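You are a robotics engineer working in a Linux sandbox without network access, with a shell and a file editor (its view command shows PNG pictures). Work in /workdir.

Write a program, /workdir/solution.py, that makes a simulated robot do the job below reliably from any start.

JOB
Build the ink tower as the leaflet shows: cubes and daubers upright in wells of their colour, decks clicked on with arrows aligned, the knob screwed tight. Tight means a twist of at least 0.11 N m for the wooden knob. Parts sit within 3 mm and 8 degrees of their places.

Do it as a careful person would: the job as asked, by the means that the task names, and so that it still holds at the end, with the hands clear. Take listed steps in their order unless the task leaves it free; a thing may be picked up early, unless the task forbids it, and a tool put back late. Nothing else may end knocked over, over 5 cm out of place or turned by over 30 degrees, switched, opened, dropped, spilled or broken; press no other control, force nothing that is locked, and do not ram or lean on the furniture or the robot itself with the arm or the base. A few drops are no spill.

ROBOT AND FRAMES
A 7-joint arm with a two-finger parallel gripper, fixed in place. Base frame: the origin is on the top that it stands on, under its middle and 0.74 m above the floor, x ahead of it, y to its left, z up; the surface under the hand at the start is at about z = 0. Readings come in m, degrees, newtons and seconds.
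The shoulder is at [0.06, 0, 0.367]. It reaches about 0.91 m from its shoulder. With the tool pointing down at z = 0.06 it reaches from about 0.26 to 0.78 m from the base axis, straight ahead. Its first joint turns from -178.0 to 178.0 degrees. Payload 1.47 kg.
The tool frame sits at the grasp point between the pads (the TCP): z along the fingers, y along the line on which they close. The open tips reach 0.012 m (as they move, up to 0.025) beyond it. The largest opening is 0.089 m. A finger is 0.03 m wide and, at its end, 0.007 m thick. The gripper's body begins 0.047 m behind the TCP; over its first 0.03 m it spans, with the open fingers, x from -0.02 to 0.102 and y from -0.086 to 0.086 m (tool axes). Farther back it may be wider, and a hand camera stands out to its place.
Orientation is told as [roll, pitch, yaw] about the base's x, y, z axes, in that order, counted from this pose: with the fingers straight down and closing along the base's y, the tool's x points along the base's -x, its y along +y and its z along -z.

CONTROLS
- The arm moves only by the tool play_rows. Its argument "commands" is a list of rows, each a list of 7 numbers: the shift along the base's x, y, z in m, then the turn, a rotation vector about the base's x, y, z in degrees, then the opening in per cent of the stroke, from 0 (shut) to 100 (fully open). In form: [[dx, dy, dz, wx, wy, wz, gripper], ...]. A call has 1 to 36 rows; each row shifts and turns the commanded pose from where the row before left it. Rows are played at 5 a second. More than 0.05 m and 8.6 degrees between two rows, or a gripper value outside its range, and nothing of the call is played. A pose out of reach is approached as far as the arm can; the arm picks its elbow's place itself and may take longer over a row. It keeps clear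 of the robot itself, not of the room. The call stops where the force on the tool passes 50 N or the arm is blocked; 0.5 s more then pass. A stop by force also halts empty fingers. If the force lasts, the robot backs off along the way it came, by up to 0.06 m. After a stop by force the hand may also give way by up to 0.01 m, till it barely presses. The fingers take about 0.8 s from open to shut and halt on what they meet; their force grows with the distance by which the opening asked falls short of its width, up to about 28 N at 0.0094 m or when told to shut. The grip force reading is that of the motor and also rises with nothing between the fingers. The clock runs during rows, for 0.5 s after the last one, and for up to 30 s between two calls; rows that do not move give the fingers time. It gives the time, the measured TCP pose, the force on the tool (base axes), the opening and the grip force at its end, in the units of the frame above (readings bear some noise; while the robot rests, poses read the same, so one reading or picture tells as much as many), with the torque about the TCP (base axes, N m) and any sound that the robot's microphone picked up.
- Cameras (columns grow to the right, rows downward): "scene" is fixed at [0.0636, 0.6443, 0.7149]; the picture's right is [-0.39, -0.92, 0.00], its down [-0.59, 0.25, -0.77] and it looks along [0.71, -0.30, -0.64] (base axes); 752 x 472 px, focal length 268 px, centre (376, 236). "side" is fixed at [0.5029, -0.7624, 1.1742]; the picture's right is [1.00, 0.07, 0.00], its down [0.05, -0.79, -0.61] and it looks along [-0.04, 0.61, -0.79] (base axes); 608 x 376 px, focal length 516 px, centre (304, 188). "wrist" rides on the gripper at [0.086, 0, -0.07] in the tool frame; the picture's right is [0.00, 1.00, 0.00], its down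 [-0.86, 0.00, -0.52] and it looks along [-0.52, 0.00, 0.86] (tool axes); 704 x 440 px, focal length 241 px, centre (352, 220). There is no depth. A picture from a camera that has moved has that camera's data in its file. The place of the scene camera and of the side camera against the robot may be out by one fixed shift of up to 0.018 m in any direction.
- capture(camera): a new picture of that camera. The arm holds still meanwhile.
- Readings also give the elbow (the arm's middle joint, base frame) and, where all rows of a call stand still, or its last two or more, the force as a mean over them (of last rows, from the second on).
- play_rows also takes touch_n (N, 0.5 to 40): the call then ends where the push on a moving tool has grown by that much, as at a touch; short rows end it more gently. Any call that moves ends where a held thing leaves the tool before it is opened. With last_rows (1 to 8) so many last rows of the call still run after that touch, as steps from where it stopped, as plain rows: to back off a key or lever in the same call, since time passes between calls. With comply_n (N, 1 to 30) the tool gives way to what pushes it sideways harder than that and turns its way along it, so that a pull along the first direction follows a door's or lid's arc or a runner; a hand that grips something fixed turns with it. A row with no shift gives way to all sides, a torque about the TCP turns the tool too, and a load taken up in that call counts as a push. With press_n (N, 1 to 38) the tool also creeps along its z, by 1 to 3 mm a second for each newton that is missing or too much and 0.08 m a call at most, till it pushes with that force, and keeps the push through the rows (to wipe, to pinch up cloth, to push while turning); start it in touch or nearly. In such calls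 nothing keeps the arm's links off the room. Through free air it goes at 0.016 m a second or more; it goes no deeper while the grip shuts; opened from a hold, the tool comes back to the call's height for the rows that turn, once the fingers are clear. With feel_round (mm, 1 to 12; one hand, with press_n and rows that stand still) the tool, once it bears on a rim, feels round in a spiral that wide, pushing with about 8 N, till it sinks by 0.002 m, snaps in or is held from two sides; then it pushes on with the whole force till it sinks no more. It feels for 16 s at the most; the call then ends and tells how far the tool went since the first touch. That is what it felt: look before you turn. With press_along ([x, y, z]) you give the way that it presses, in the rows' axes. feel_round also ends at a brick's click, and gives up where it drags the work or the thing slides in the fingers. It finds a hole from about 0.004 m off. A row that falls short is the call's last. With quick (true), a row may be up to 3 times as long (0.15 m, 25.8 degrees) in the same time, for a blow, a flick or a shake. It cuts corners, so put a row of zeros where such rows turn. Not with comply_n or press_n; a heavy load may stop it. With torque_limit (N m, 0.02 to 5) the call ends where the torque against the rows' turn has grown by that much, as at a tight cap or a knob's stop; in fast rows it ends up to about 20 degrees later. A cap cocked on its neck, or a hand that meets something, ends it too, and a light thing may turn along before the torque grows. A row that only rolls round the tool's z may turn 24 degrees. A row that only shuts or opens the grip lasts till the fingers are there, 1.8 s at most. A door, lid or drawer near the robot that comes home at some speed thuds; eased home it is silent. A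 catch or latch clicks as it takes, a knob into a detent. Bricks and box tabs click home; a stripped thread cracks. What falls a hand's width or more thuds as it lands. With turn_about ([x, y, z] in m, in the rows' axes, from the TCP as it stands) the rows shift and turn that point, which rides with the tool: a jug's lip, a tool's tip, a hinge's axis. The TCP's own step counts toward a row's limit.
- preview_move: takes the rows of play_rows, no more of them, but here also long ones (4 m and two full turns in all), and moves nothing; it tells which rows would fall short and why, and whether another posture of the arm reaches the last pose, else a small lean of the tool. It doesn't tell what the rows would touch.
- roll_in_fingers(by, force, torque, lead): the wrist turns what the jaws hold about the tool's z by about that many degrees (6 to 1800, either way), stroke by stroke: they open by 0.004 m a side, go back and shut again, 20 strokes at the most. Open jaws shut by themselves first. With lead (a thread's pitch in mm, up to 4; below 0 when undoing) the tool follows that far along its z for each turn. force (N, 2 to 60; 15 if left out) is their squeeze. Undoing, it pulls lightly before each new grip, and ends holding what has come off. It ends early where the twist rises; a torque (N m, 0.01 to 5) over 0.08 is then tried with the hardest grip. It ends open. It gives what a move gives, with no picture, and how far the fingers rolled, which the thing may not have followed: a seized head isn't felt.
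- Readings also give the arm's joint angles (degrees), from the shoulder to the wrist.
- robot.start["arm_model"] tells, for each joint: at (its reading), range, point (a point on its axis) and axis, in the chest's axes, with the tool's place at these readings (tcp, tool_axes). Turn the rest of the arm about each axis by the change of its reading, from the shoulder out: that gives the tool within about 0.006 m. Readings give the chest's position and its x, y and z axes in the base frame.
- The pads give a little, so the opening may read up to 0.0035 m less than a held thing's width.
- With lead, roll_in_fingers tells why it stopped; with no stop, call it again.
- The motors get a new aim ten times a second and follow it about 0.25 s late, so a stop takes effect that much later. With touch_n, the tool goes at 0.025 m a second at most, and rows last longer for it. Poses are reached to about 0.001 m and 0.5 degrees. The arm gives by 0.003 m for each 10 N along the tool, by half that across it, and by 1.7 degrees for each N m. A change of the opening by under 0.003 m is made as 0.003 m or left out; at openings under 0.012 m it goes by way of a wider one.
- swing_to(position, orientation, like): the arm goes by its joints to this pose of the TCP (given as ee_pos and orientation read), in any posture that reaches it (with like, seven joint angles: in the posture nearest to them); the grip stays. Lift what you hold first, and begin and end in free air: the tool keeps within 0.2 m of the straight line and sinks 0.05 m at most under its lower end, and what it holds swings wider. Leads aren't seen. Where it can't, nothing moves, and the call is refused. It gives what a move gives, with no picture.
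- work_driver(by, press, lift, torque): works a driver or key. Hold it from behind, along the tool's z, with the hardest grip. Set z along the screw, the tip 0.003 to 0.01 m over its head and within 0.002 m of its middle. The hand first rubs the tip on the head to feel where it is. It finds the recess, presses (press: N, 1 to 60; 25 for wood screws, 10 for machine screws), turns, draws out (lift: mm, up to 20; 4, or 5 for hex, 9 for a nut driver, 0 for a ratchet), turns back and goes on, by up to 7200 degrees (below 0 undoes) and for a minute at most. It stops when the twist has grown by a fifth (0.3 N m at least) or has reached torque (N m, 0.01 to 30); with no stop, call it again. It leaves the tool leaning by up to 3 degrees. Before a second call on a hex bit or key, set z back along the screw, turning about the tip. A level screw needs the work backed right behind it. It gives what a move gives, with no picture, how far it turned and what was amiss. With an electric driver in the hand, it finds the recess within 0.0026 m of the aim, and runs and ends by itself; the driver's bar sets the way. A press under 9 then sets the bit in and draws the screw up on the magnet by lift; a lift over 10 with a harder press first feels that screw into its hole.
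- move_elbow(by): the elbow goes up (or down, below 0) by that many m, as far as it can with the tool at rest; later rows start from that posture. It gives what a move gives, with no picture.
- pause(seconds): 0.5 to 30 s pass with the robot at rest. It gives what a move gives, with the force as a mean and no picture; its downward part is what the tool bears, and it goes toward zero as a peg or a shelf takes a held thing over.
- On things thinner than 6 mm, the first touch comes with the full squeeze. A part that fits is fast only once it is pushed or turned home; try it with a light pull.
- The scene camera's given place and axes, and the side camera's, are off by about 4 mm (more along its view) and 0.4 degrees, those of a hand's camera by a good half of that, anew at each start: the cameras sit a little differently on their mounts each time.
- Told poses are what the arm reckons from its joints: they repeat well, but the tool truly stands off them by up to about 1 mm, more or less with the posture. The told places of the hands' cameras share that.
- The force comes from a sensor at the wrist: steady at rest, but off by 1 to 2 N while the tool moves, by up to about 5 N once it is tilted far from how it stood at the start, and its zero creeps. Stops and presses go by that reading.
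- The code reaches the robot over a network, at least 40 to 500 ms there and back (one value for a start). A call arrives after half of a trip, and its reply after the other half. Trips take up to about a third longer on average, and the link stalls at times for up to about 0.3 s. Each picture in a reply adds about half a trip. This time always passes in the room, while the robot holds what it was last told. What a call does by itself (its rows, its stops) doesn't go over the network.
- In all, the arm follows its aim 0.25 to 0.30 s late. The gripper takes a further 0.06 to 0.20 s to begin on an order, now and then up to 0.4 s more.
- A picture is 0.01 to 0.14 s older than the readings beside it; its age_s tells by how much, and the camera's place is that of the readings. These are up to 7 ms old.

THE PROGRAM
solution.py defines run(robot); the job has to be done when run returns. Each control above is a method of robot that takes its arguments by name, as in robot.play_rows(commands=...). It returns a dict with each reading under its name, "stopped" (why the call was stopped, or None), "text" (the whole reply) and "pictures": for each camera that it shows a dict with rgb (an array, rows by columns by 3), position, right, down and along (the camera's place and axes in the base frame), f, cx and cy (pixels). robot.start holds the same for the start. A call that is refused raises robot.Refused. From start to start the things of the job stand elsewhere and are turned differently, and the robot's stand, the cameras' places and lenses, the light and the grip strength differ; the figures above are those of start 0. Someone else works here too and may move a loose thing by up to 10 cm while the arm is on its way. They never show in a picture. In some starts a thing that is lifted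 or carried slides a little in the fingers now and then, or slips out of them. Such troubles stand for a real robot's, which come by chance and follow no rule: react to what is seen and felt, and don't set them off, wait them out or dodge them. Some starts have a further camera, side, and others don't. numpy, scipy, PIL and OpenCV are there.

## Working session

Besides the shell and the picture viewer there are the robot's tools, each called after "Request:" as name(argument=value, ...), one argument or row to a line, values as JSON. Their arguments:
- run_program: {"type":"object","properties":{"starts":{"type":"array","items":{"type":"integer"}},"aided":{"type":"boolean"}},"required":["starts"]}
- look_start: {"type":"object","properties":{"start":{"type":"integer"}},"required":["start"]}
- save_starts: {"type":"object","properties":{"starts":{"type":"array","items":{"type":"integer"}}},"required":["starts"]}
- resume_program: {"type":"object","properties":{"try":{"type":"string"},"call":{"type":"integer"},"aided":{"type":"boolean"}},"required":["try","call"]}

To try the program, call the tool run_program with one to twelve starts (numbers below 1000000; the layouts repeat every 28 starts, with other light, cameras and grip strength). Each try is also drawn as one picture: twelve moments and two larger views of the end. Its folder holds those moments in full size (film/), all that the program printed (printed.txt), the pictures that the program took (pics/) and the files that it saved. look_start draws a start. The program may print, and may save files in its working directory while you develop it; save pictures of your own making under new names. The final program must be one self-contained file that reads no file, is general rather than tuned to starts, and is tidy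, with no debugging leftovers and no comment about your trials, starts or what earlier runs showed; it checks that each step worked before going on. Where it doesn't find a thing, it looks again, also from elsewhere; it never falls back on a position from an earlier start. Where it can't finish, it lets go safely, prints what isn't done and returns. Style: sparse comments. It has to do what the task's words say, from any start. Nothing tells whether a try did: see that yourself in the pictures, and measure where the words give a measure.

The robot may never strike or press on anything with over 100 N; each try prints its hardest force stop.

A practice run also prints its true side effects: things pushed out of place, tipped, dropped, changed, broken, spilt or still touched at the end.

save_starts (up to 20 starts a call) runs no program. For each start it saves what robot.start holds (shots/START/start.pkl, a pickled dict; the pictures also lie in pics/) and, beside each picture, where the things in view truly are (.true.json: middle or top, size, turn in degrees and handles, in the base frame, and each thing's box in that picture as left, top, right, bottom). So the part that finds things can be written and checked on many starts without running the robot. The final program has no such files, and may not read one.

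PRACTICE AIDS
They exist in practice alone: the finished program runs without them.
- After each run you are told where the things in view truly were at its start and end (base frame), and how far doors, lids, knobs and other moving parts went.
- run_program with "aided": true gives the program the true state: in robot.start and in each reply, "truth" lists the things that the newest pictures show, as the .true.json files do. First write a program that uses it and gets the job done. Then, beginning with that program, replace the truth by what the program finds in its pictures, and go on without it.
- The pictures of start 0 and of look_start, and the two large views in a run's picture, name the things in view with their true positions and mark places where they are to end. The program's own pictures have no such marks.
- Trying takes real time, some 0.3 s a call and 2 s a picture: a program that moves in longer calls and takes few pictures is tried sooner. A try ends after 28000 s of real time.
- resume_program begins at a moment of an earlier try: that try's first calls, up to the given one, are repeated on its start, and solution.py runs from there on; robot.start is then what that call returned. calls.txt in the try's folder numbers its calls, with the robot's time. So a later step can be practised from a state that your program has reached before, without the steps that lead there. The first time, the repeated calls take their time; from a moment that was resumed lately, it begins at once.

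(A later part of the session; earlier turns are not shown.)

View /workdir/runs/042_start403/film.png

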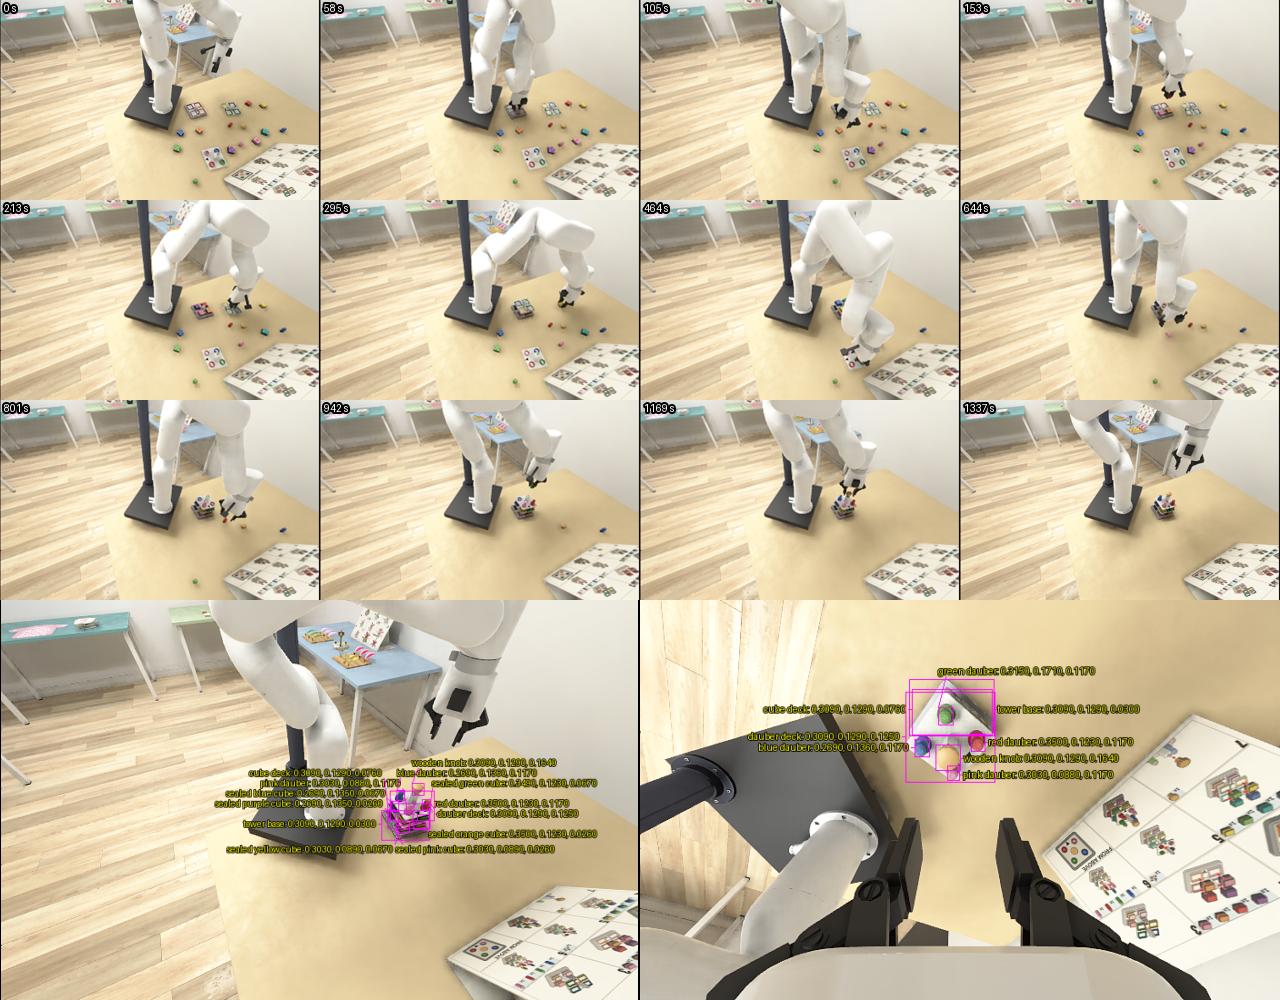

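View /workdir/runs/042_start410/film.png

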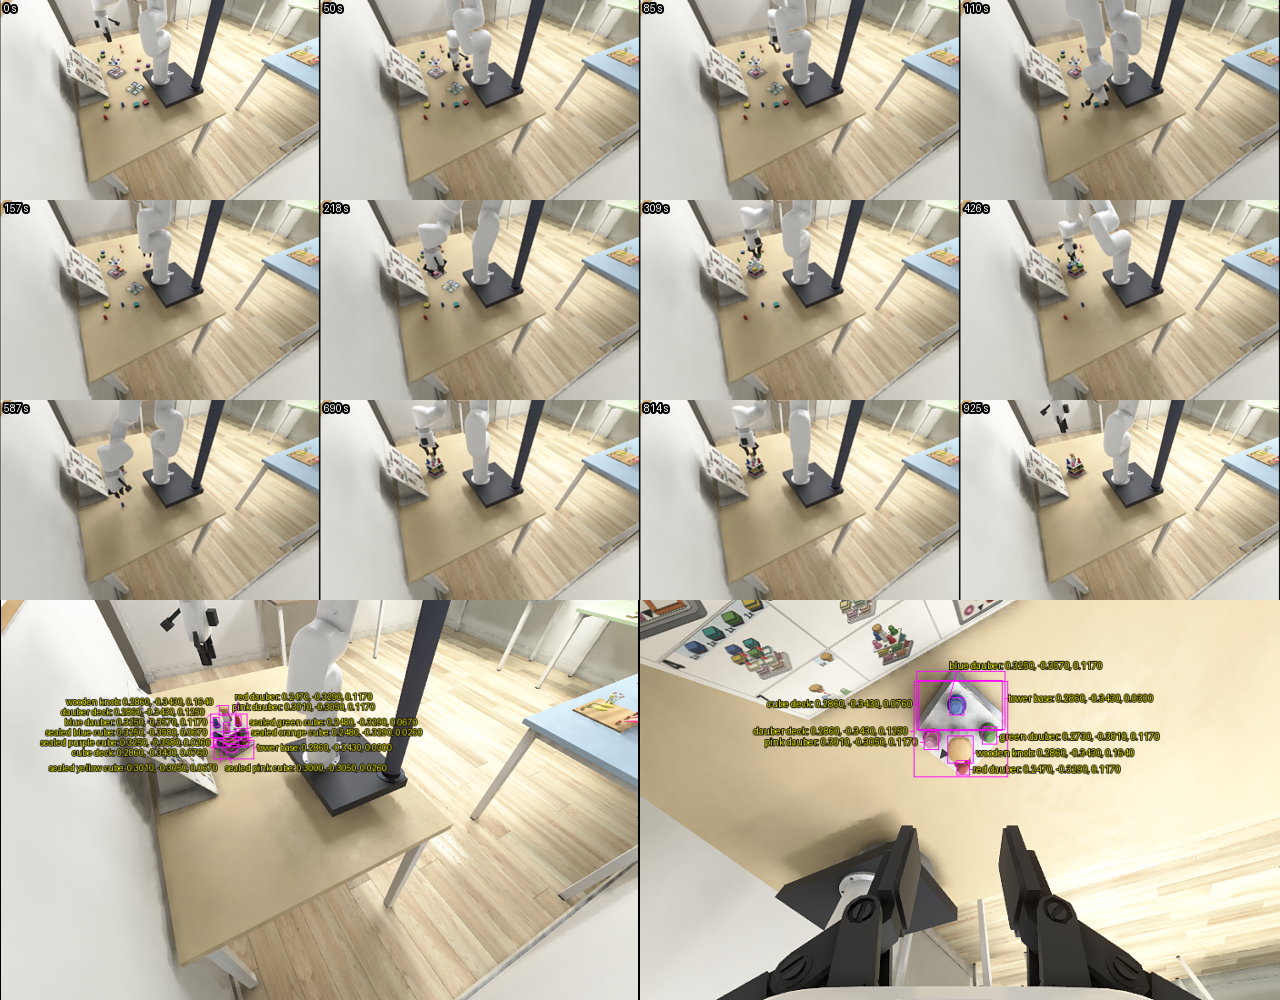

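Request:
run_program(
  starts=[412,413,414,415,416,417,418,419],
)

```text
start 412: the program ran to its end; ended at 1056 s after 477 calls; force stops 0; side effects: none; picture: runs/043_start412/film.png
truly, at the start (base frame, m): tower base middle [0.337, 0.094, 0.03], turned -128.0 degrees; sealed pink cube middle [0.435, -0.036, 0.011], turned -119.0 degrees; sealed orange cube middle [0.051, -0.253, 0.011], turned -99.0 degrees; sealed red cube middle [0.804, 0.304, 0.011], turned 110.0 degrees; sealed purple cube middle [0.738, 0.113, 0.011], turned -39.0 degrees; sealed yellow cube middle [0.718, 0.303, 0.011], turned -27.0 degrees; sealed green cube middle [0.151, -0.211, 0.011], turned -137.0 degrees; sealed teal cube middle [0.479, 0.009, 0.011], turned 55.0 degrees; sealed blue cube middle [0.286, -0.169, 0.011], turned -14.0 degrees; pink dauber middle [0.393, -0.069, 0.02], turned -28.0 degrees; red dauber middle [0.769, 0.232, 0.02], turned -125.0 degrees; green dauber middle [0.171, -0.012, 0.02], turned -109.0 degrees; blue dauber middle [0.562, 0.301, 0.02], turned -150.0 degrees; cube deck middle [0.566, 0.099, 0.025], turned -120.0 degrees; dauber deck middle [0.394, -0.334, 0.033], turned -17.0 degrees; wooden knob middle [0.484, 0.155, 0.015], turned -122.0 degrees
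truly, at the end (base frame, m): tower base middle [0.337, 0.094, 0.03], turned -128.0 degrees; sealed pink cube middle [0.332, 0.135, 0.026], turned 142.0 degrees; sealed orange cube middle [0.297, 0.088, 0.026], turned 52.0 degrees; sealed red cube middle [0.342, 0.053, 0.026], turned -128.0 degrees; sealed purple cube middle [0.378, 0.099, 0.026], turned -38.0 degrees; sealed yellow cube middle [0.332, 0.135, 0.067], turned 142.0 degrees; sealed green cube middle [0.297, 0.088, 0.067], turned -128.0 degrees; sealed teal cube middle [0.342, 0.053, 0.067], turned -128.0 degrees; sealed blue cube middle [0.378, 0.099, 0.067], turned 52.0 degrees; pink dauber middle [0.332, 0.134, 0.117], turned -125.0 degrees; red dauber middle [0.297, 0.088, 0.117], turned -102.0 degrees; green dauber middle [0.343, 0.053, 0.117], turned -28.0 degrees; blue dauber middle [0.378, 0.099, 0.117], turned -67.0 degrees; cube deck middle [0.337, 0.094, 0.076], turned -128.0 degrees; dauber deck middle [0.337, 0.094, 0.125], turned -127.0 degrees; wooden knob middle [0.337, 0.094, 0.164], turned -147.0 degrees
Trouble: the fingers did not get a proper hold of the dauber deck
The tower is built and its knob is tight.

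start 413: the program ran to its end; ended at 995 s after 490 calls; force stops 0; side effects: none; picture: runs/043_start413/film.png
truly, at the start (base frame, m): tower base middle [0.143, -0.298, 0.03], turned -89.0 degrees; sealed pink cube middle [0.243, -0.271, 0.011], turned -102.0 degrees; sealed orange cube middle [0.291, -0.475, 0.011], turned 79.0 degrees; sealed red cube middle [0.314, -0.226, 0.011], turned 123.0 degrees; sealed purple cube middle [0.284, -0.152, 0.011], turned 162.0 degrees; sealed yellow cube middle [0.2, -0.086, 0.011], turned -86.0 degrees; sealed green cube middle [0.089, -0.581, 0.011], turned 92.0 degrees; sealed teal cube middle [0.392, -0.254, 0.011], turned 84.0 degrees; sealed blue cube middle [0.349, -0.435, 0.011], turned -41.0 degrees; pink dauber middle [0.225, -0.55, 0.02], turned 4.0 degrees; red dauber middle [0.132, -0.195, 0.02], turned 98.0 degrees; green dauber middle [0.236, -0.366, 0.02], turned 120.0 degrees; blue dauber middle [0.34, -0.116, 0.02], turned -45.0 degrees; cube deck middle [0.355, 0.12, 0.025], turned -27.0 degrees; dauber deck middle [0.249, -0.649, 0.033], turned 11.0 degrees; wooden knob middle [0.172, -0.452, 0.015], turned -1.0 degrees
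truly, at the end (base frame, m): tower base middle [0.144, -0.298, 0.03], turned -90.0 degrees; sealed pink cube middle [0.115, -0.269, 0.026], turned 91.0 degrees; sealed orange cube middle [0.115, -0.327, 0.026], turned 91.0 degrees; sealed red cube middle [0.173, -0.326, 0.026], turned 0.0 degrees; sealed purple cube middle [0.173, -0.269, 0.026], turned -89.0 degrees; sealed yellow cube middle [0.115, -0.27, 0.067], turned -90.0 degrees; sealed green cube middle [0.115, -0.328, 0.067], turned 91.0 degrees; sealed teal cube middle [0.173, -0.327, 0.067], turned 1.0 degrees; sealed blue cube middle [0.173, -0.269, 0.067], turned -89.0 degrees; pink dauber middle [0.115, -0.27, 0.117], turned 125.0 degrees; red dauber middle [0.116, -0.328, 0.117], turned 99.0 degrees; green dauber middle [0.173, -0.327, 0.117], turned -89.0 degrees; blue dauber middle [0.172, -0.269, 0.117], turned -44.0 degrees; cube deck middle [0.144, -0.298, 0.076], turned -89.0 degrees; dauber deck middle [0.144, -0.298, 0.125], turned -89.0 degrees; wooden knob middle [0.144, -0.298, 0.164], turned 61.0 degrees
Trouble: the red cube slipped out of the fingers
Trouble: the green cube slipped out of the fingers
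The tower is built and its knob is tight.

start 414: the program ran to its end; ended at 989 s after 488 calls; force stops 0; side effects: none; picture: runs/043_start414/film.png
truly, at the start (base frame, m): tower base middle [0.385, 0.122, 0.03], turned -57.0 degrees; sealed pink cube middle [0.373, -0.016, 0.011], turned 30.0 degrees; sealed orange cube middle [0.149, -0.335, 0.011], turned 59.0 degrees; sealed red cube middle [0.726, 0.282, 0.011], turned 124.0 degrees; sealed purple cube middle [0.743, 0.058, 0.011], turned 1.0 degrees; sealed yellow cube middle [0.532, 0.201, 0.011], turned 28.0 degrees; sealed green cube middle [0.274, 0.086, 0.011], turned -127.0 degrees; sealed teal cube middle [0.82, 0.007, 0.011], turned -85.0 degrees; sealed blue cube middle [0.185, -0.015, 0.011], turned -83.0 degrees; pink dauber middle [0.26, -0.276, 0.02], turned -52.0 degrees; red dauber middle [0.561, -0.07, 0.02], turned 111.0 degrees; green dauber middle [0.197, -0.38, 0.02], turned 60.0 degrees; blue dauber middle [0.52, 0.043, 0.02], turned -38.0 degrees; cube deck middle [0.628, 0.157, 0.025], turned -128.0 degrees; dauber deck middle [0.339, -0.165, 0.033], turned 134.0 degrees; wooden knob middle [0.328, -0.326, 0.015], turned 22.0 degrees
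truly, at the end (base frame, m): tower base middle [0.385, 0.122, 0.03], turned -57.0 degrees; sealed pink cube middle [0.345, 0.131, 0.026], turned -57.0 degrees; sealed orange cube middle [0.377, 0.082, 0.026], turned 123.0 degrees; sealed red cube middle [0.425, 0.114, 0.026], turned -147.0 degrees; sealed purple cube middle [0.394, 0.163, 0.026], turned -57.0 degrees; sealed yellow cube middle [0.345, 0.131, 0.067], turned 33.0 degrees; sealed green cube middle [0.377, 0.082, 0.067], turned -147.0 degrees; sealed teal cube middle [0.426, 0.114, 0.067], turned -57.0 degrees; sealed blue cube middle [0.394, 0.163, 0.067], turned -57.0 degrees; pink dauber middle [0.346, 0.131, 0.117], turned -110.0 degrees; red dauber middle [0.377, 0.082, 0.117], turned 174.0 degrees; green dauber middle [0.424, 0.114, 0.117], turned -118.0 degrees; blue dauber middle [0.394, 0.162, 0.117], turned 145.0 degrees; cube deck middle [0.385, 0.122, 0.076], turned -57.0 degrees; dauber deck middle [0.385, 0.122, 0.125], turned -57.0 degrees; wooden knob middle [0.385, 0.122, 0.164], turned 175.0 degrees
Trouble: the orange cube is not where it was seen
Trouble: the orange cube is not where it was seen
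The tower is built and its knob is tight.

start 415: the program ran to its end; ended at 972 s after 421 calls; force stops 0; side effects: none; picture: runs/043_start415/film.png
truly, at the start (base frame, m): tower base middle [0.285, -0.34, 0.03], turned 0.0 degrees; sealed pink cube middle [0.247, 0.008, 0.011], turned 120.0 degrees; sealed orange cube middle [0.127, -0.536, 0.011], turned 112.0 degrees; sealed red cube middle [0.321, 0.171, 0.011], turned -25.0 degrees; sealed purple cube middle [0.081, -0.262, 0.011], turned -176.0 degrees; sealed yellow cube middle [0.308, 0.1, 0.011], turned 49.0 degrees; sealed green cube middle [0.215, -0.491, 0.011], turned 94.0 degrees; sealed teal cube middle [0.184, 0.181, 0.011], turned -7.0 degrees; sealed blue cube middle [0.121, -0.205, 0.011], turned 153.0 degrees; pink dauber middle [0.154, -0.409, 0.02], turned 135.0 degrees; red dauber middle [0.276, -0.076, 0.02], turned -175.0 degrees; green dauber middle [0.142, -0.486, 0.02], turned 33.0 degrees; blue dauber middle [0.071, -0.202, 0.02], turned 74.0 degrees; cube deck middle [0.277, -0.183, 0.025], turned 112.0 degrees; dauber deck middle [0.303, -0.63, 0.033], turned 82.0 degrees; wooden knob middle [0.058, -0.344, 0.015], turned -160.0 degrees
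truly, at the end (base frame, m): tower base middle [0.285, -0.34, 0.03], turned 0.0 degrees; sealed pink cube middle [0.256, -0.369, 0.026], turned -180.0 degrees; sealed orange cube middle [0.315, -0.37, 0.026], turned -90.0 degrees; sealed red cube middle [0.314, -0.311, 0.026], turned 90.0 degrees; sealed purple cube middle [0.256, -0.312, 0.026], turned -180.0 degrees; sealed yellow cube middle [0.256, -0.37, 0.067], turned -90.0 degrees; sealed green cube middle [0.314, -0.369, 0.067], turned -180.0 degrees; sealed blue cube middle [0.256, -0.312, 0.067], turned -179.0 degrees; pink dauber middle [0.257, -0.37, 0.117], turned 14.0 degrees; red dauber middle [0.315, -0.369, 0.117], turned 5.0 degrees; green dauber middle [0.314, -0.312, 0.117], turned 93.0 degrees; blue dauber middle [0.256, -0.312, 0.117], turned 104.0 degrees; cube deck middle [0.285, -0.34, 0.076], turned 0.0 degrees; dauber deck middle [0.285, -0.34, 0.125], turned 0.0 degrees; wooden knob middle [0.285, -0.34, 0.164], turned -129.0 degrees; leaflet middle [0.499, -0.25, 0.133], turned -90.0 degrees
The tower is built and its knob is tight.

start 416: the program ran to its end; ended at 902 s after 455 calls; force stops 0; side effects: none; picture: runs/043_start416/film.png
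truly, at the start (base frame, m): tower base middle [0.32, -0.272, 0.03], turned -71.0 degrees; sealed pink cube middle [0.218, 0.077, 0.011], turned 91.0 degrees; sealed orange cube middle [0.41, -0.517, 0.011], turned 3.0 degrees; sealed red cube middle [0.138, 0.267, 0.011], turned -101.0 degrees; sealed purple cube middle [0.136, -0.154, 0.011], turned -64.0 degrees; sealed yellow cube middle [0.436, 0.068, 0.011], turned 12.0 degrees; sealed green cube middle [0.347, -0.591, 0.011], turned 140.0 degrees; sealed teal cube middle [0.513, 0.145, 0.011], turned 41.0 degrees; sealed blue cube middle [0.433, -0.234, 0.011], turned 88.0 degrees; pink dauber middle [0.425, -0.363, 0.02], turned -177.0 degrees; red dauber middle [0.441, -0.155, 0.02], turned -42.0 degrees; green dauber middle [0.457, -0.311, 0.02], turned 165.0 degrees; blue dauber middle [0.269, 0.128, 0.02], turned 111.0 degrees; cube deck middle [0.386, -0.05, 0.025], turned 50.0 degrees; dauber deck middle [0.105, -0.341, 0.033], turned 155.0 degrees; wooden knob middle [0.157, -0.461, 0.015], turned 119.0 degrees
truly, at the end (base frame, m): tower base middle [0.32, -0.272, 0.03], turned -71.0 degrees; sealed pink cube middle [0.283, -0.254, 0.026], turned 109.0 degrees; sealed orange cube middle [0.302, -0.309, 0.026], turned 19.0 degrees; sealed red cube middle [0.356, -0.29, 0.026], turned 19.0 degrees; sealed purple cube middle [0.338, -0.234, 0.026], turned -160.0 degrees; sealed yellow cube middle [0.282, -0.254, 0.067], turned 110.0 degrees; sealed green cube middle [0.302, -0.309, 0.067], turned -161.0 degrees; sealed teal cube middle [0.356, -0.289, 0.067], turned 110.0 degrees; sealed blue cube middle [0.337, -0.235, 0.067], turned -70.0 degrees; pink dauber middle [0.283, -0.254, 0.117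], turned -156.0 degrees; red dauber middle [0.302, -0.309, 0.117], turned 67.0 degrees; green dauber middle [0.356, -0.29, 0.117], turned -89.0 degrees; blue dauber middle [0.337, -0.235, 0.117], turned 100.0 degrees; cube deck middle [0.32, -0.272, 0.076], turned -71.0 degrees; dauber deck middle [0.32, -0.272, 0.125], turned -70.0 degrees; wooden knob middle [0.32, -0.272, 0.164], turned -131.0 degrees
The tower is built and its knob is tight.

start 417: the program ran to its end; ended at 897 s after 444 calls; force stops 0; side effects: none; picture: runs/043_start417/film.png
truly, at the start (base frame, m): tower base middle [0.443, -0.062, 0.03], turned -61.0 degrees; sealed pink cube middle [0.329, -0.123, 0.011], turned -32.0 degrees; sealed orange cube middle [0.448, -0.232, 0.011], turned 111.0 degrees; sealed red cube middle [0.274, 0.3, 0.011], turned -63.0 degrees; sealed purple cube middle [0.183, 0.232, 0.011], turned 5.0 degrees; sealed yellow cube middle [0.238, 0.044, 0.011], turned -136.0 degrees; sealed green cube middle [0.635, -0.282, 0.011], turned 16.0 degrees; sealed teal cube middle [0.242, 0.186, 0.011], turned -51.0 degrees; sealed blue cube middle [0.685, -0.193, 0.011], turned 180.0 degrees; pink dauber middle [0.56, -0.157, 0.02], turned 115.0 degrees; red dauber middle [0.289, 0.009, 0.02], turned 61.0 degrees; green dauber middle [0.625, -0.202, 0.02], turned -146.0 degrees; blue dauber middle [0.484, 0.128, 0.02], turned -130.0 degrees; cube deck middle [0.342, 0.121, 0.025], turned 103.0 degrees; dauber deck middle [0.838, -0.314, 0.033], turned 176.0 degrees; wooden knob middle [0.501, 0.07, 0.015], turned 66.0 degrees
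truly, at the end (base frame, m): tower base middle [0.444, -0.062, 0.03], turned -61.0 degrees; sealed pink cube middle [0.405, -0.051, 0.026], turned 119.0 degrees; sealed orange cube middle [0.432, -0.101, 0.026], turned 119.0 degrees; sealed red cube middle [0.483, -0.074, 0.026], turned 29.0 degrees; sealed purple cube middle [0.456, -0.023, 0.026], turned -151.0 degrees; sealed yellow cube middle [0.405, -0.051, 0.067], turned -61.0 degrees; sealed green cube middle [0.433, -0.101, 0.067], turned 29.0 degrees; sealed teal cube middle [0.484, -0.073, 0.067], turned 29.0 degrees; sealed blue cube middle [0.456, -0.023, 0.067], turned -151.0 degrees; pink dauber middle [0.405, -0.051, 0.117], turned 24.0 degrees; red dauber middle [0.433, -0.101, 0.117], turned 90.0 degrees; green dauber middle [0.484, -0.073, 0.117], turned -57.0 degrees; blue dauber middle [0.456, -0.022, 0.117], turned 19.0 degrees; cube deck middle [0.444, -0.062, 0.076], turned -61.0 degrees; dauber deck middle [0.444, -0.062, 0.125], turned -61.0 degrees; wooden knob middle [0.444, -0.062, 0.164], turned 35.0 degrees
The tower is built and its knob is tight.

start 418: the program ran to its end; ended at 1023 s after 487 calls; force stops 0; side effects: none; picture: runs/043_start418/film.png
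truly, at the start (base frame, m): tower base middle [0.03, -0.328, 0.03], turned 74.0 degrees; sealed pink cube middle [0.191, -0.355, 0.011], turned 162.0 degrees; sealed orange cube middle [0.237, -0.689, 0.011], turned -52.0 degrees; sealed red cube middle [0.257, -0.071, 0.011], turned -43.0 degrees; sealed purple cube middle [0.37, 0.143, 0.011], turned 154.0 degrees; sealed yellow cube middle [0.348, -0.233, 0.011], turned -142.0 degrees; sealed green cube middle [0.053, -0.611, 0.011], turned -6.0 degrees; sealed teal cube middle [0.179, 0.047, 0.011], turned 142.0 degrees; sealed blue cube middle [0.494, -0.648, 0.011], turned 133.0 degrees; pink dauber middle [0.376, -0.303, 0.02], turned -171.0 degrees; red dauber middle [0.314, -0.306, 0.02], turned -18.0 degrees; green dauber middle [0.341, -0.643, 0.02], turned -25.0 degrees; blue dauber middle [0.429, -0.111, 0.02], turned -153.0 degrees; cube deck middle [0.219, -0.179, 0.025], turned -71.0 degrees; dauber deck middle [0.269, -0.528, 0.033], turned -27.0 degrees; wooden knob middle [0.318, -0.368, 0.015], turned 162.0 degrees
truly, at the end (base frame, m): tower base middle [0.03, -0.328, 0.03], turned 75.0 degrees; sealed pink cube middle [0.05, -0.363, 0.026], turned 164.0 degrees; sealed orange cube middle [0.065, -0.308, 0.026], turned -105.0 degrees; sealed red cube middle [0.01, -0.293, 0.026], turned -15.0 degrees; sealed purple cube middle [-0.005, -0.349, 0.026], turned 75.0 degrees; sealed yellow cube middle [0.05, -0.364, 0.067], turned 164.0 degrees; sealed green cube middle [0.066, -0.309, 0.067], turned -16.0 degrees; sealed teal cube middle [0.01, -0.293, 0.067], turned 74.0 degrees; sealed blue cube middle [-0.006, -0.349, 0.067], turned 164.0 degrees; pink dauber middle [0.051, -0.364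, 0.117], turned -66.0 degrees; red dauber middle [0.066, -0.309, 0.117], turned -63.0 degrees; green dauber middle [0.01, -0.292, 0.117], turned 12.0 degrees; blue dauber middle [-0.006, -0.348, 0.117], turned 159.0 degrees; cube deck middle [0.03, -0.328, 0.076], turned 74.0 degrees; dauber deck middle [0.03, -0.328, 0.125], turned 74.0 degrees; wooden knob middle [0.03, -0.328, 0.164], turned 116.0 degrees
Trouble: the blue cube slipped out of the fingers
The tower is built and its knob is tight.

start 419: the program ran to its end; ended at 1077 s after 466 calls; force stops 0; side effects: none; picture: runs/043_start419/film.png
truly, at the start (base frame, m): tower base middle [0.114, -0.304, 0.03], turned 28.0 degrees; sealed pink cube middle [0.275, -0.084, 0.011], turned 53.0 degrees; sealed orange cube middle [0.189, -0.575, 0.011], turned 17.0 degrees; sealed red cube middle [0.42, 0.019, 0.011], turned -137.0 degrees; sealed purple cube middle [0.21, -0.069, 0.011], turned 135.0 degrees; sealed yellow cube middle [0.311, -0.015, 0.011], turned 96.0 degrees; sealed green cube middle [0.247, -0.648, 0.011], turned 9.0 degrees; sealed teal cube middle [0.274, -0.345, 0.011], turned 142.0 degrees; sealed blue cube middle [0.276, -0.702, 0.011], turned 15.0 degrees; pink dauber middle [0.166, -0.757, 0.02], turned -162.0 degrees; red dauber middle [0.124, -0.187, 0.02], turned 121.0 degrees; green dauber middle [0.114, -0.65, 0.02], turned -72.0 degrees; blue dauber middle [0.372, -0.15, 0.02], turned 135.0 degrees; cube deck middle [0.235, 0.145, 0.025], turned 7.0 degrees; dauber deck middle [0.36, -0.444, 0.033], turned 97.0 degrees; wooden knob middle [0.348, -0.638, 0.015], turned -26.0 degrees
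truly, at the end (base frame, m): tower base middle [0.114, -0.305, 0.03], turned 28.0 degrees; sealed pink cube middle [0.102, -0.343, 0.026], turned -62.0 degrees; sealed orange cube middle [0.153, -0.317, 0.026], turned -62.0 degrees; sealed red cube middle [0.127, -0.266, 0.026], turned -62.0 degrees; sealed purple cube middle [0.075, -0.293, 0.026], turned 118.0 degrees; sealed yellow cube middle [0.102, -0.344, 0.067], turned 118.0 degrees; sealed green cube middle [0.153, -0.317, 0.067], turned -62.0 degrees; sealed teal cube middle [0.127, -0.266, 0.067], turned -152.0 degrees; sealed blue cube middle [0.075, -0.293, 0.067], turned 28.0 degrees; pink dauber middle [0.103, -0.344, 0.117], turned 137.0 degrees; red dauber middle [0.154, -0.317, 0.117], turned -61.0 degrees; green dauber middle [0.126, -0.265, 0.117], turned -13.0 degrees; blue dauber middle [0.075, -0.292, 0.117], turned 160.0 degrees; cube deck middle [0.114, -0.305, 0.076], turned 28.0 degrees; dauber deck middle [0.114, -0.305, 0.125], turned 28.0 degrees; wooden knob middle [0.114, -0.305, 0.164], turned -28.0 degrees
The tower is built and its knob is tight.
```

Request:
run_program(
  starts=[420,421,422,423,424,425,426,427],
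)

```text
start 420: the program ran to its end; ended at 962 s after 438 calls; force stops 0; side effects: none; picture: runs/044_start420/film.png
truly, at the start (base frame, m): tower base middle [0.36, -0.048, 0.03], turned -72.0 degrees; sealed pink cube middle [0.088, 0.313, 0.011], turned 74.0 degrees; sealed orange cube middle [0.612, -0.158, 0.011], turned -114.0 degrees; sealed red cube middle [0.372, 0.385, 0.011], turned 56.0 degrees; sealed purple cube middle [0.445, 0.164, 0.011], turned 68.0 degrees; sealed yellow cube middle [0.207, 0.031, 0.011], turned -1.0 degrees; sealed green cube middle [0.503, -0.151, 0.011], turned 56.0 degrees; sealed teal cube middle [0.195, 0.163, 0.011], turned -96.0 degrees; sealed blue cube middle [0.417, 0.092, 0.011], turned 105.0 degrees; pink dauber middle [0.526, -0.218, 0.02], turned -71.0 degrees; red dauber middle [0.239, 0.318, 0.02], turned 12.0 degrees; green dauber middle [0.714, -0.107, 0.02], turned -36.0 degrees; blue dauber middle [0.265, 0.358, 0.02], turned -9.0 degrees; cube deck middle [0.333, 0.214, 0.025], turned -139.0 degrees; dauber deck middle [0.509, 0.042, 0.033], turned 50.0 degrees; wooden knob middle [0.794, 0.005, 0.015], turned 100.0 degrees
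truly, at the end (base frame, m): tower base middle [0.36, -0.048, 0.03], turned -72.0 degrees; sealed pink cube middle [0.323, -0.029, 0.026], turned 18.0 degrees; sealed orange cube middle [0.342, -0.084, 0.026], turned -72.0 degrees; sealed red cube middle [0.396, -0.067, 0.026], turned 108.0 degrees; sealed purple cube middle [0.378, -0.011, 0.026], turned 18.0 degrees; sealed yellow cube middle [0.324, -0.03, 0.067], turned -72.0 degrees; sealed green cube middle [0.342, -0.085, 0.067], turned 108.0 degrees; sealed teal cube middle [0.397, -0.067, 0.067], turned 108.0 degrees; sealed blue cube middle [0.379, -0.012, 0.067], turned 18.0 degrees; pink dauber middle [0.324, -0.03, 0.117], turned 67.0 degrees; red dauber middle [0.342, -0.085, 0.117], turned 30.0 degrees; green dauber middle [0.397, -0.067, 0.117], turned 41.0 degrees; blue dauber middle [0.379, -0.012, 0.117], turned 39.0 degrees; cube deck middle [0.36, -0.048, 0.076], turned -72.0 degrees; dauber deck middle [0.36, -0.048, 0.125], turned -72.0 degrees; wooden knob middle [0.36, -0.048, 0.164], turned 87.0 degrees
The tower is built and its knob is tight.

start 421: the program ran to its end; ended at 962 s after 431 calls; force stops 0; side effects: none; picture: runs/044_start421/film.png
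truly, at the start (base frame, m): tower base middle [0.207, -0.361, 0.03], turned -112.0 degrees; sealed pink cube middle [0.208, -0.128, 0.011], turned -122.0 degrees; sealed orange cube middle [0.511, -0.619, 0.011], turned 5.0 degrees; sealed red cube middle [0.302, -0.055, 0.011], turned 91.0 degrees; sealed purple cube middle [0.485, -0.068, 0.011], turned 176.0 degrees; sealed yellow cube middle [0.312, 0.005, 0.011], turned -173.0 degrees; sealed green cube middle [0.424, -0.542, 0.011], turned 18.0 degrees; sealed teal cube middle [0.387, -0.02, 0.011], turned 105.0 degrees; sealed blue cube middle [0.389, -0.406, 0.011], turned 1.0 degrees; pink dauber middle [0.312, -0.497, 0.02], turned 145.0 degrees; red dauber middle [0.445, -0.011, 0.02], turned -38.0 degrees; green dauber middle [0.061, -0.354, 0.02], turned 117.0 degrees; blue dauber middle [0.216, 0.095, 0.02], turned 53.0 degrees; cube deck middle [0.404, -0.214, 0.025], turned 85.0 degrees; dauber deck middle [0.203, -0.59, 0.033], turned -127.0 degrees; wooden knob middle [0.171, -0.727, 0.015], turned -129.0 degrees
truly, at the end (base frame, m): tower base middle [0.207, -0.361, 0.03], turned -113.0 degrees; sealed pink cube middle [0.191, -0.323, 0.026], turned -112.0 degrees; sealed orange cube middle [0.169, -0.377, 0.026], turned -22.0 degrees; sealed red cube middle [0.222, -0.398, 0.026], turned -112.0 degrees; sealed purple cube middle [0.244, -0.345, 0.026], turned 68.0 degrees; sealed yellow cube middle [0.191, -0.323, 0.067], turned 158.0 degrees; sealed green cube middle [0.169, -0.376, 0.067], turned 68.0 degrees; sealed teal cube middle [0.223, -0.399, 0.067], turned -112.0 degrees; sealed blue cube middle [0.245, -0.345, 0.067], turned -22.0 degrees; pink dauber middle [0.191, -0.324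, 0.117], turned -116.0 degrees; red dauber middle [0.168, -0.377, 0.117], turned 0.0 degrees; green dauber middle [0.222, -0.398, 0.117], turned -85.0 degrees; blue dauber middle [0.244, -0.346, 0.117], turned -119.0 degrees; cube deck middle [0.207, -0.361, 0.076], turned -112.0 degrees; dauber deck middle [0.207, -0.361, 0.125], turned -112.0 degrees; wooden knob middle [0.207, -0.361, 0.164], turned -1.0 degrees
The tower is built and its knob is tight.

start 422: the program ran to its end; ended at 951 s after 440 calls; force stops 0; side effects: none; picture: runs/044_start422/film.png
truly, at the start (base frame, m): tower base middle [0.206, -0.299, 0.03], turned -94.0 degrees; sealed pink cube middle [0.177, 0.031, 0.011], turned -162.0 degrees; sealed orange cube middle [0.322, -0.345, 0.011], turned -38.0 degrees; sealed red cube middle [0.415, -0.107, 0.011], turned -95.0 degrees; sealed purple cube middle [0.28, -0.433, 0.011], turned 157.0 degrees; sealed yellow cube middle [0.461, 0.014, 0.011], turned -2.0 degrees; sealed green cube middle [0.106, -0.607, 0.011], turned -102.0 degrees; sealed teal cube middle [0.573, 0.063, 0.011], turned 160.0 degrees; sealed blue cube middle [0.119, -0.444, 0.011], turned -112.0 degrees; pink dauber middle [0.268, -0.548, 0.02], turned -150.0 degrees; red dauber middle [0.309, 0.079, 0.02], turned -16.0 degrees; green dauber middle [0.22, -0.539, 0.02], turned 155.0 degrees; blue dauber middle [0.405, -0.202, 0.02], turned -129.0 degrees; cube deck middle [0.317, -0.098, 0.025], turned -79.0 degrees; dauber deck middle [0.381, -0.446, 0.033], turned -88.0 degrees; wooden knob middle [0.078, -0.335, 0.015], turned 178.0 degrees
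truly, at the end (base frame, m): tower base middle [0.206, -0.3, 0.03], turned -94.0 degrees; sealed pink cube middle [0.179, -0.268, 0.026], turned -4.0 degrees; sealed orange cube middle [0.175, -0.327, 0.026], turned -94.0 degrees; sealed red cube middle [0.233, -0.331, 0.026], turned -4.0 degrees; sealed purple cube middle [0.237, -0.273, 0.026], turned 176.0 degrees; sealed yellow cube middle [0.18, -0.268, 0.067], turned 86.0 degrees; sealed green cube middle [0.175, -0.326, 0.067], turned -94.0 degrees; sealed teal cube middle [0.233, -0.331, 0.067], turned -94.0 degrees; sealed blue cube middle [0.238, -0.273, 0.067], turned -94.0 degrees; pink dauber middle [0.18, -0.269, 0.117], turned -35.0 degrees; red dauber middle [0.175, -0.327, 0.117], turned -20.0 degrees; green dauber middle [0.233, -0.33, 0.117], turned -89.0 degrees; blue dauber middle [0.237, -0.273, 0.117], turned -103.0 degrees; cube deck middle [0.206, -0.3, 0.076], turned -94.0 degrees; dauber deck middle [0.206, -0.3, 0.125], turned -94.0 degrees; wooden knob middle [0.206, -0.3, 0.164], turned -97.0 degrees
The tower is built and its knob is tight.

start 423: the program ran to its end; ended at 1030 s after 463 calls; force stops 0; side effects: none; picture: runs/044_start423/film.png
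truly, at the start (base frame, m): tower base middle [0.327, -0.081, 0.03], turned -98.0 degrees; sealed pink cube middle [0.27, 0.305, 0.011], turned -121.0 degrees; sealed orange cube middle [0.485, -0.121, 0.011], turned 54.0 degrees; sealed red cube middle [0.175, 0.356, 0.011], turned 13.0 degrees; sealed purple cube middle [0.23, 0.113, 0.011], turned -78.0 degrees; sealed yellow cube middle [0.26, 0.167, 0.011], turned -37.0 degrees; sealed green cube middle [0.744, -0.153, 0.011], turned -105.0 degrees; sealed teal cube middle [0.377, 0.233, 0.011], turned 123.0 degrees; sealed blue cube middle [0.69, -0.027, 0.011], turned 118.0 degrees; pink dauber middle [0.456, -0.309, 0.02], turned 30.0 degrees; red dauber middle [0.227, 0.214, 0.02], turned -153.0 degrees; green dauber middle [0.645, -0.156, 0.02], turned 34.0 degrees; blue dauber middle [0.417, 0.268, 0.02], turned -18.0 degrees; cube deck middle [0.432, 0.06, 0.025], turned -79.0 degrees; dauber deck middle [0.576, -0.064, 0.033], turned -38.0 degrees; wooden knob middle [0.663, -0.25, 0.015], turned -17.0 degrees
truly, at the end (base frame, m): tower base middle [0.326, -0.081, 0.03], turned -98.0 degrees; sealed pink cube middle [0.301, -0.048, 0.026], turned -98.0 degrees; sealed orange cube middle [0.294, -0.106, 0.026], turned 82.0 degrees; sealed red cube middle [0.352, -0.114, 0.026], turned -98.0 degrees; sealed purple cube middle [0.359, -0.056, 0.026], turned -98.0 degrees; sealed yellow cube middle [0.302, -0.049, 0.067], turned -8.0 degrees; sealed green cube middle [0.294, -0.106, 0.067], turned -98.0 degrees; sealed teal cube middle [0.352, -0.114, 0.067], turned 82.0 degrees; sealed blue cube middle [0.359, -0.056, 0.067], turned 172.0 degrees; pink dauber middle [0.302, -0.049, 0.117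], turned 82.0 degrees; red dauber middle [0.294, -0.106, 0.117], turned -132.0 degrees; green dauber middle [0.351, -0.114, 0.117], turned 116.0 degrees; blue dauber middle [0.359, -0.057, 0.117], turned 33.0 degrees; cube deck middle [0.326, -0.081, 0.076], turned -98.0 degrees; dauber deck middle [0.326, -0.081, 0.125], turned -98.0 degrees; wooden knob middle [0.326, -0.081, 0.164], turned 96.0 degrees
Trouble: the blue dauber slipped out of the fingers
The tower is built and its knob is tight.

start 424: the program ran to its end; ended at 960 s after 448 calls; force stops 0; side effects: none; picture: runs/044_start424/film.png
truly, at the start (base frame, m): tower base middle [0.153, -0.217, 0.03], turned 137.0 degrees; sealed pink cube middle [0.409, -0.229, 0.011], turned -48.0 degrees; sealed orange cube middle [0.09, -0.468, 0.011], turned 74.0 degrees; sealed red cube middle [0.305, 0.124, 0.011], turned 79.0 degrees; sealed purple cube middle [0.277, -0.301, 0.011], turned 9.0 degrees; sealed yellow cube middle [0.216, 0.089, 0.011], turned -68.0 degrees; sealed green cube middle [0.15, -0.428, 0.011], turned 97.0 degrees; sealed teal cube middle [0.203, 0.036, 0.011], turned 89.0 degrees; sealed blue cube middle [0.256, -0.638, 0.011], turned 99.0 degrees; pink dauber middle [0.213, -0.395, 0.02], turned -63.0 degrees; red dauber middle [0.238, -0.083, 0.02], turned -175.0 degrees; green dauber middle [0.392, -0.54, 0.02], turned 61.0 degrees; blue dauber middle [0.222, 0.167, 0.02], turned -110.0 degrees; cube deck middle [0.335, -0.422, 0.025], turned 75.0 degrees; dauber deck middle [0.502, -0.507, 0.033], turned -42.0 degrees; wooden knob middle [0.329, -0.072, 0.015], turned 0.0 degrees
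truly, at the end (base frame, m): tower base middle [0.15, -0.27, 0.03], turned 137.0 degrees; sealed pink cube middle [0.192, -0.269, 0.026], turned -44.0 degrees; sealed orange cube middle [0.149, -0.229, 0.026], turned 136.0 degrees; sealed red cube middle [0.109, -0.271, 0.026], turned 136.0 degrees; sealed purple cube middle [0.151, -0.31, 0.026], turned -43.0 degrees; sealed yellow cube middle [0.191, -0.269, 0.067], turned 136.0 degrees; sealed green cube middle [0.149, -0.229, 0.067], turned 136.0 degrees; sealed teal cube middle [0.109, -0.271, 0.067], turned 136.0 degrees; sealed blue cube middle [0.152, -0.311, 0.067], turned 136.0 degrees; pink dauber middle [0.192, -0.269, 0.117], turned 74.0 degrees; red dauber middle [0.15, -0.229, 0.117], turned 142.0 degrees; green dauber middle [0.11, -0.27, 0.117], turned 107.0 degrees; blue dauber middle [0.152, -0.311, 0.117], turned -94.0 degrees; cube deck middle [0.15, -0.27, 0.076], turned 136.0 degrees; dauber deck middle [0.15, -0.27, 0.125], turned 136.0 degrees; wooden knob middle [0.15, -0.27, 0.164], turned -73.0 degrees
The tower is built and its knob is tight.

start 425: the program ran to its end; ended at 930 s after 413 calls; force stops 0; side effects: none; picture: runs/044_start425/film.png
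truly, at the start (base frame, m): tower base middle [0.151, -0.301, 0.03], turned -87.0 degrees; sealed pink cube middle [0.222, -0.134, 0.011], turned 141.0 degrees; sealed orange cube middle [0.267, -0.398, 0.011], turned 54.0 degrees; sealed red cube middle [0.256, -0.193, 0.011], turned 160.0 degrees; sealed purple cube middle [0.133, -0.41, 0.011], turned -118.0 degrees; sealed yellow cube middle [0.31, -0.096, 0.011], turned 52.0 degrees; sealed green cube middle [0.372, -0.353, 0.011], turned 44.0 degrees; sealed teal cube middle [0.218, -0.055, 0.011], turned 21.0 degrees; sealed blue cube middle [0.065, -0.643, 0.011], turned 6.0 degrees; pink dauber middle [0.395, -0.526, 0.02], turned 28.0 degrees; red dauber middle [0.408, -0.042, 0.02], turned -69.0 degrees; green dauber middle [0.354, -0.457, 0.02], turned 95.0 degrees; blue dauber middle [0.271, -0.244, 0.02], turned -108.0 degrees; cube deck middle [0.359, -0.215, 0.025], turned -14.0 degrees; dauber deck middle [0.304, -0.56, 0.033], turned -96.0 degrees; wooden knob middle [0.2, -0.684, 0.015], turned 168.0 degrees
truly, at the end (base frame, m): tower base middle [0.151, -0.301, 0.03], turned -87.0 degrees; sealed pink cube middle [0.121, -0.274, 0.026], turned -177.0 degrees; sealed orange cube middle [0.124, -0.331, 0.026], turned 3.0 degrees; sealed red cube middle [0.181, -0.329, 0.026], turned -87.0 degrees; sealed purple cube middle [0.179, -0.271, 0.026], turned -87.0 degrees; sealed yellow cube middle [0.121, -0.274, 0.067], turned -177.0 degrees; sealed green cube middle [0.124, -0.332, 0.067], turned 3.0 degrees; sealed teal cube middle [0.181, -0.329, 0.067], turned -177.0 degrees; sealed blue cube middle [0.178, -0.271, 0.067], turned 3.0 degrees; pink dauber middle [0.121, -0.274, 0.117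], turned 121.0 degrees; red dauber middle [0.123, -0.332, 0.117], turned -67.0 degrees; green dauber middle [0.182, -0.329, 0.117], turned -172.0 degrees; blue dauber middle [0.179, -0.271, 0.117], turned -46.0 degrees; cube deck middle [0.151, -0.301, 0.076], turned -87.0 degrees; dauber deck middle [0.151, -0.301, 0.125], turned -87.0 degrees; wooden knob middle [0.151, -0.301, 0.164], turned -129.0 degrees
The tower is built and its knob is tight.

start 426: the program ran to its end; ended at 1362 s after 563 calls; force stops 0; side effects: none; picture: runs/044_start426/film.png
truly, at the start (base frame, m): tower base middle [0.228, -0.293, 0.03], turned -58.0 degrees; sealed pink cube middle [0.385, 0.021, 0.011], turned -146.0 degrees; sealed orange cube middle [0.367, -0.318, 0.011], turned -125.0 degrees; sealed red cube middle [0.326, 0.2, 0.011], turned -62.0 degrees; sealed purple cube middle [0.249, 0.023, 0.011], turned -99.0 degrees; sealed yellow cube middle [0.444, 0.197, 0.011], turned 95.0 degrees; sealed green cube middle [0.336, -0.587, 0.011], turned -113.0 degrees; sealed teal cube middle [0.197, -0.164, 0.011], turned -81.0 degrees; sealed blue cube middle [0.375, -0.519, 0.011], turned -169.0 degrees; pink dauber middle [0.49, -0.507, 0.02], turned -116.0 degrees; red dauber middle [0.163, 0.017, 0.02], turned 75.0 degrees; green dauber middle [0.373, -0.244, 0.02], turned 27.0 degrees; blue dauber middle [0.444, 0.03, 0.02], turned 51.0 degrees; cube deck middle [0.369, -0.082, 0.025], turned -91.0 degrees; dauber deck middle [0.218, -0.659, 0.033], turned 6.0 degrees; wooden knob middle [0.396, -0.671, 0.015], turned 28.0 degrees
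truly, at the end (base frame, m): tower base middle [0.228, -0.293, 0.03], turned -58.0 degrees; sealed pink cube middle [0.188, -0.284, 0.026], turned 32.0 degrees; sealed orange cube middle [0.219, -0.333, 0.026], turned -148.0 degrees; sealed red cube middle [0.268, -0.303, 0.026], turned 32.0 degrees; sealed purple cube middle [0.237, -0.254, 0.026], turned 122.0 degrees; sealed yellow cube middle [0.188, -0.284, 0.067], turned 32.0 degrees; sealed green cube middle [0.218, -0.334, 0.067], turned -148.0 degrees; sealed teal cube middle [0.268, -0.303, 0.067], turned 122.0 degrees; sealed blue cube middle [0.237, -0.254, 0.067], turned -148.0 degrees; pink dauber middle [0.187, -0.284, 0.117], turned -54.0 degrees; red dauber middle [0.219, -0.333, 0.117], turned 137.0 degrees; green dauber middle [0.268, -0.303, 0.117], turned 119.0 degrees; blue dauber middle [0.237, -0.254, 0.117], turned 53.0 degrees; cube deck middle [0.228, -0.293, 0.076], turned -58.0 degrees; dauber deck middle [0.228, -0.293, 0.125], turned -58.0 degrees; wooden knob middle [0.228, -0.293, 0.164], turned 94.0 degrees
Trouble: the cube deck slipped out of the fingers
Trouble: the dauber deck slipped out of the fingers
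Trouble: the fingers did not get a proper hold of the knob
Trouble: the knob slipped out of the fingers
The tower is built and its knob is tight.

start 427: the program ran to its end; ended at 976 s after 479 calls; force stops 0; side effects: none; picture: runs/044_start427/film.png
truly, at the start (base frame, m): tower base middle [0.314, -0.208, 0.03], turned 102.0 degrees; sealed pink cube middle [0.554, 0.14, 0.011], turned 122.0 degrees; sealed orange cube middle [0.278, -0.59, 0.011], turned 125.0 degrees; sealed red cube middle [0.39, 0.146, 0.011], turned 139.0 degrees; sealed purple cube middle [0.252, -0.071, 0.011], turned 153.0 degrees; sealed yellow cube middle [0.384, 0.084, 0.011], turned -8.0 degrees; sealed green cube middle [0.383, -0.364, 0.011], turned -57.0 degrees; sealed teal cube middle [0.179, -0.029, 0.011], turned -125.0 degrees; sealed blue cube middle [0.278, -0.418, 0.011], turned 169.0 degrees; pink dauber middle [0.151, -0.28, 0.02], turned -148.0 degrees; red dauber middle [0.281, 0.064, 0.02], turned -115.0 degrees; green dauber middle [0.324, -0.476, 0.02], turned -121.0 degrees; blue dauber middle [0.445, -0.088, 0.02], turned 23.0 degrees; cube deck middle [0.356, -0.026, 0.025], turned 168.0 degrees; dauber deck middle [0.131, -0.48, 0.033], turned -164.0 degrees; wooden knob middle [0.46, -0.166, 0.015], turned 45.0 degrees
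truly, at the end (base frame, m): tower base middle [0.314, -0.208, 0.03], turned 102.0 degrees; sealed pink cube middle [0.349, -0.23, 0.026], turned 12.0 degrees; sealed orange cube middle [0.337, -0.174, 0.026], turned 102.0 degrees; sealed red cube middle [0.28, -0.186, 0.026], turned -78.0 degrees; sealed purple cube middle [0.293, -0.243, 0.026], turned -168.0 degrees; sealed yellow cube middle [0.349, -0.23, 0.067], turned 102.0 degrees; sealed green cube middle [0.337, -0.173, 0.067], turned -78.0 degrees; sealed teal cube middle [0.279, -0.186, 0.067], turned -78.0 degrees; sealed blue cube middle [0.292, -0.242, 0.067], turned -168.0 degrees; pink dauber middle [0.348, -0.23, 0.117], turned 135.0 degrees; red dauber middle [0.336, -0.174, 0.117], turned 107.0 degrees; green dauber middle [0.28, -0.187, 0.117], turned -19.0 degrees; blue dauber middle [0.293, -0.243, 0.117], turned 124.0 degrees; cube deck middle [0.314, -0.208, 0.076], turned 102.0 degrees; dauber deck middle [0.314, -0.208, 0.125], turned 102.0 degrees; wooden knob middle [0.314, -0.208, 0.164], turned 28.0 degrees
Trouble: the teal cube slipped out of the fingers
The tower is built and its knob is tight.
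```

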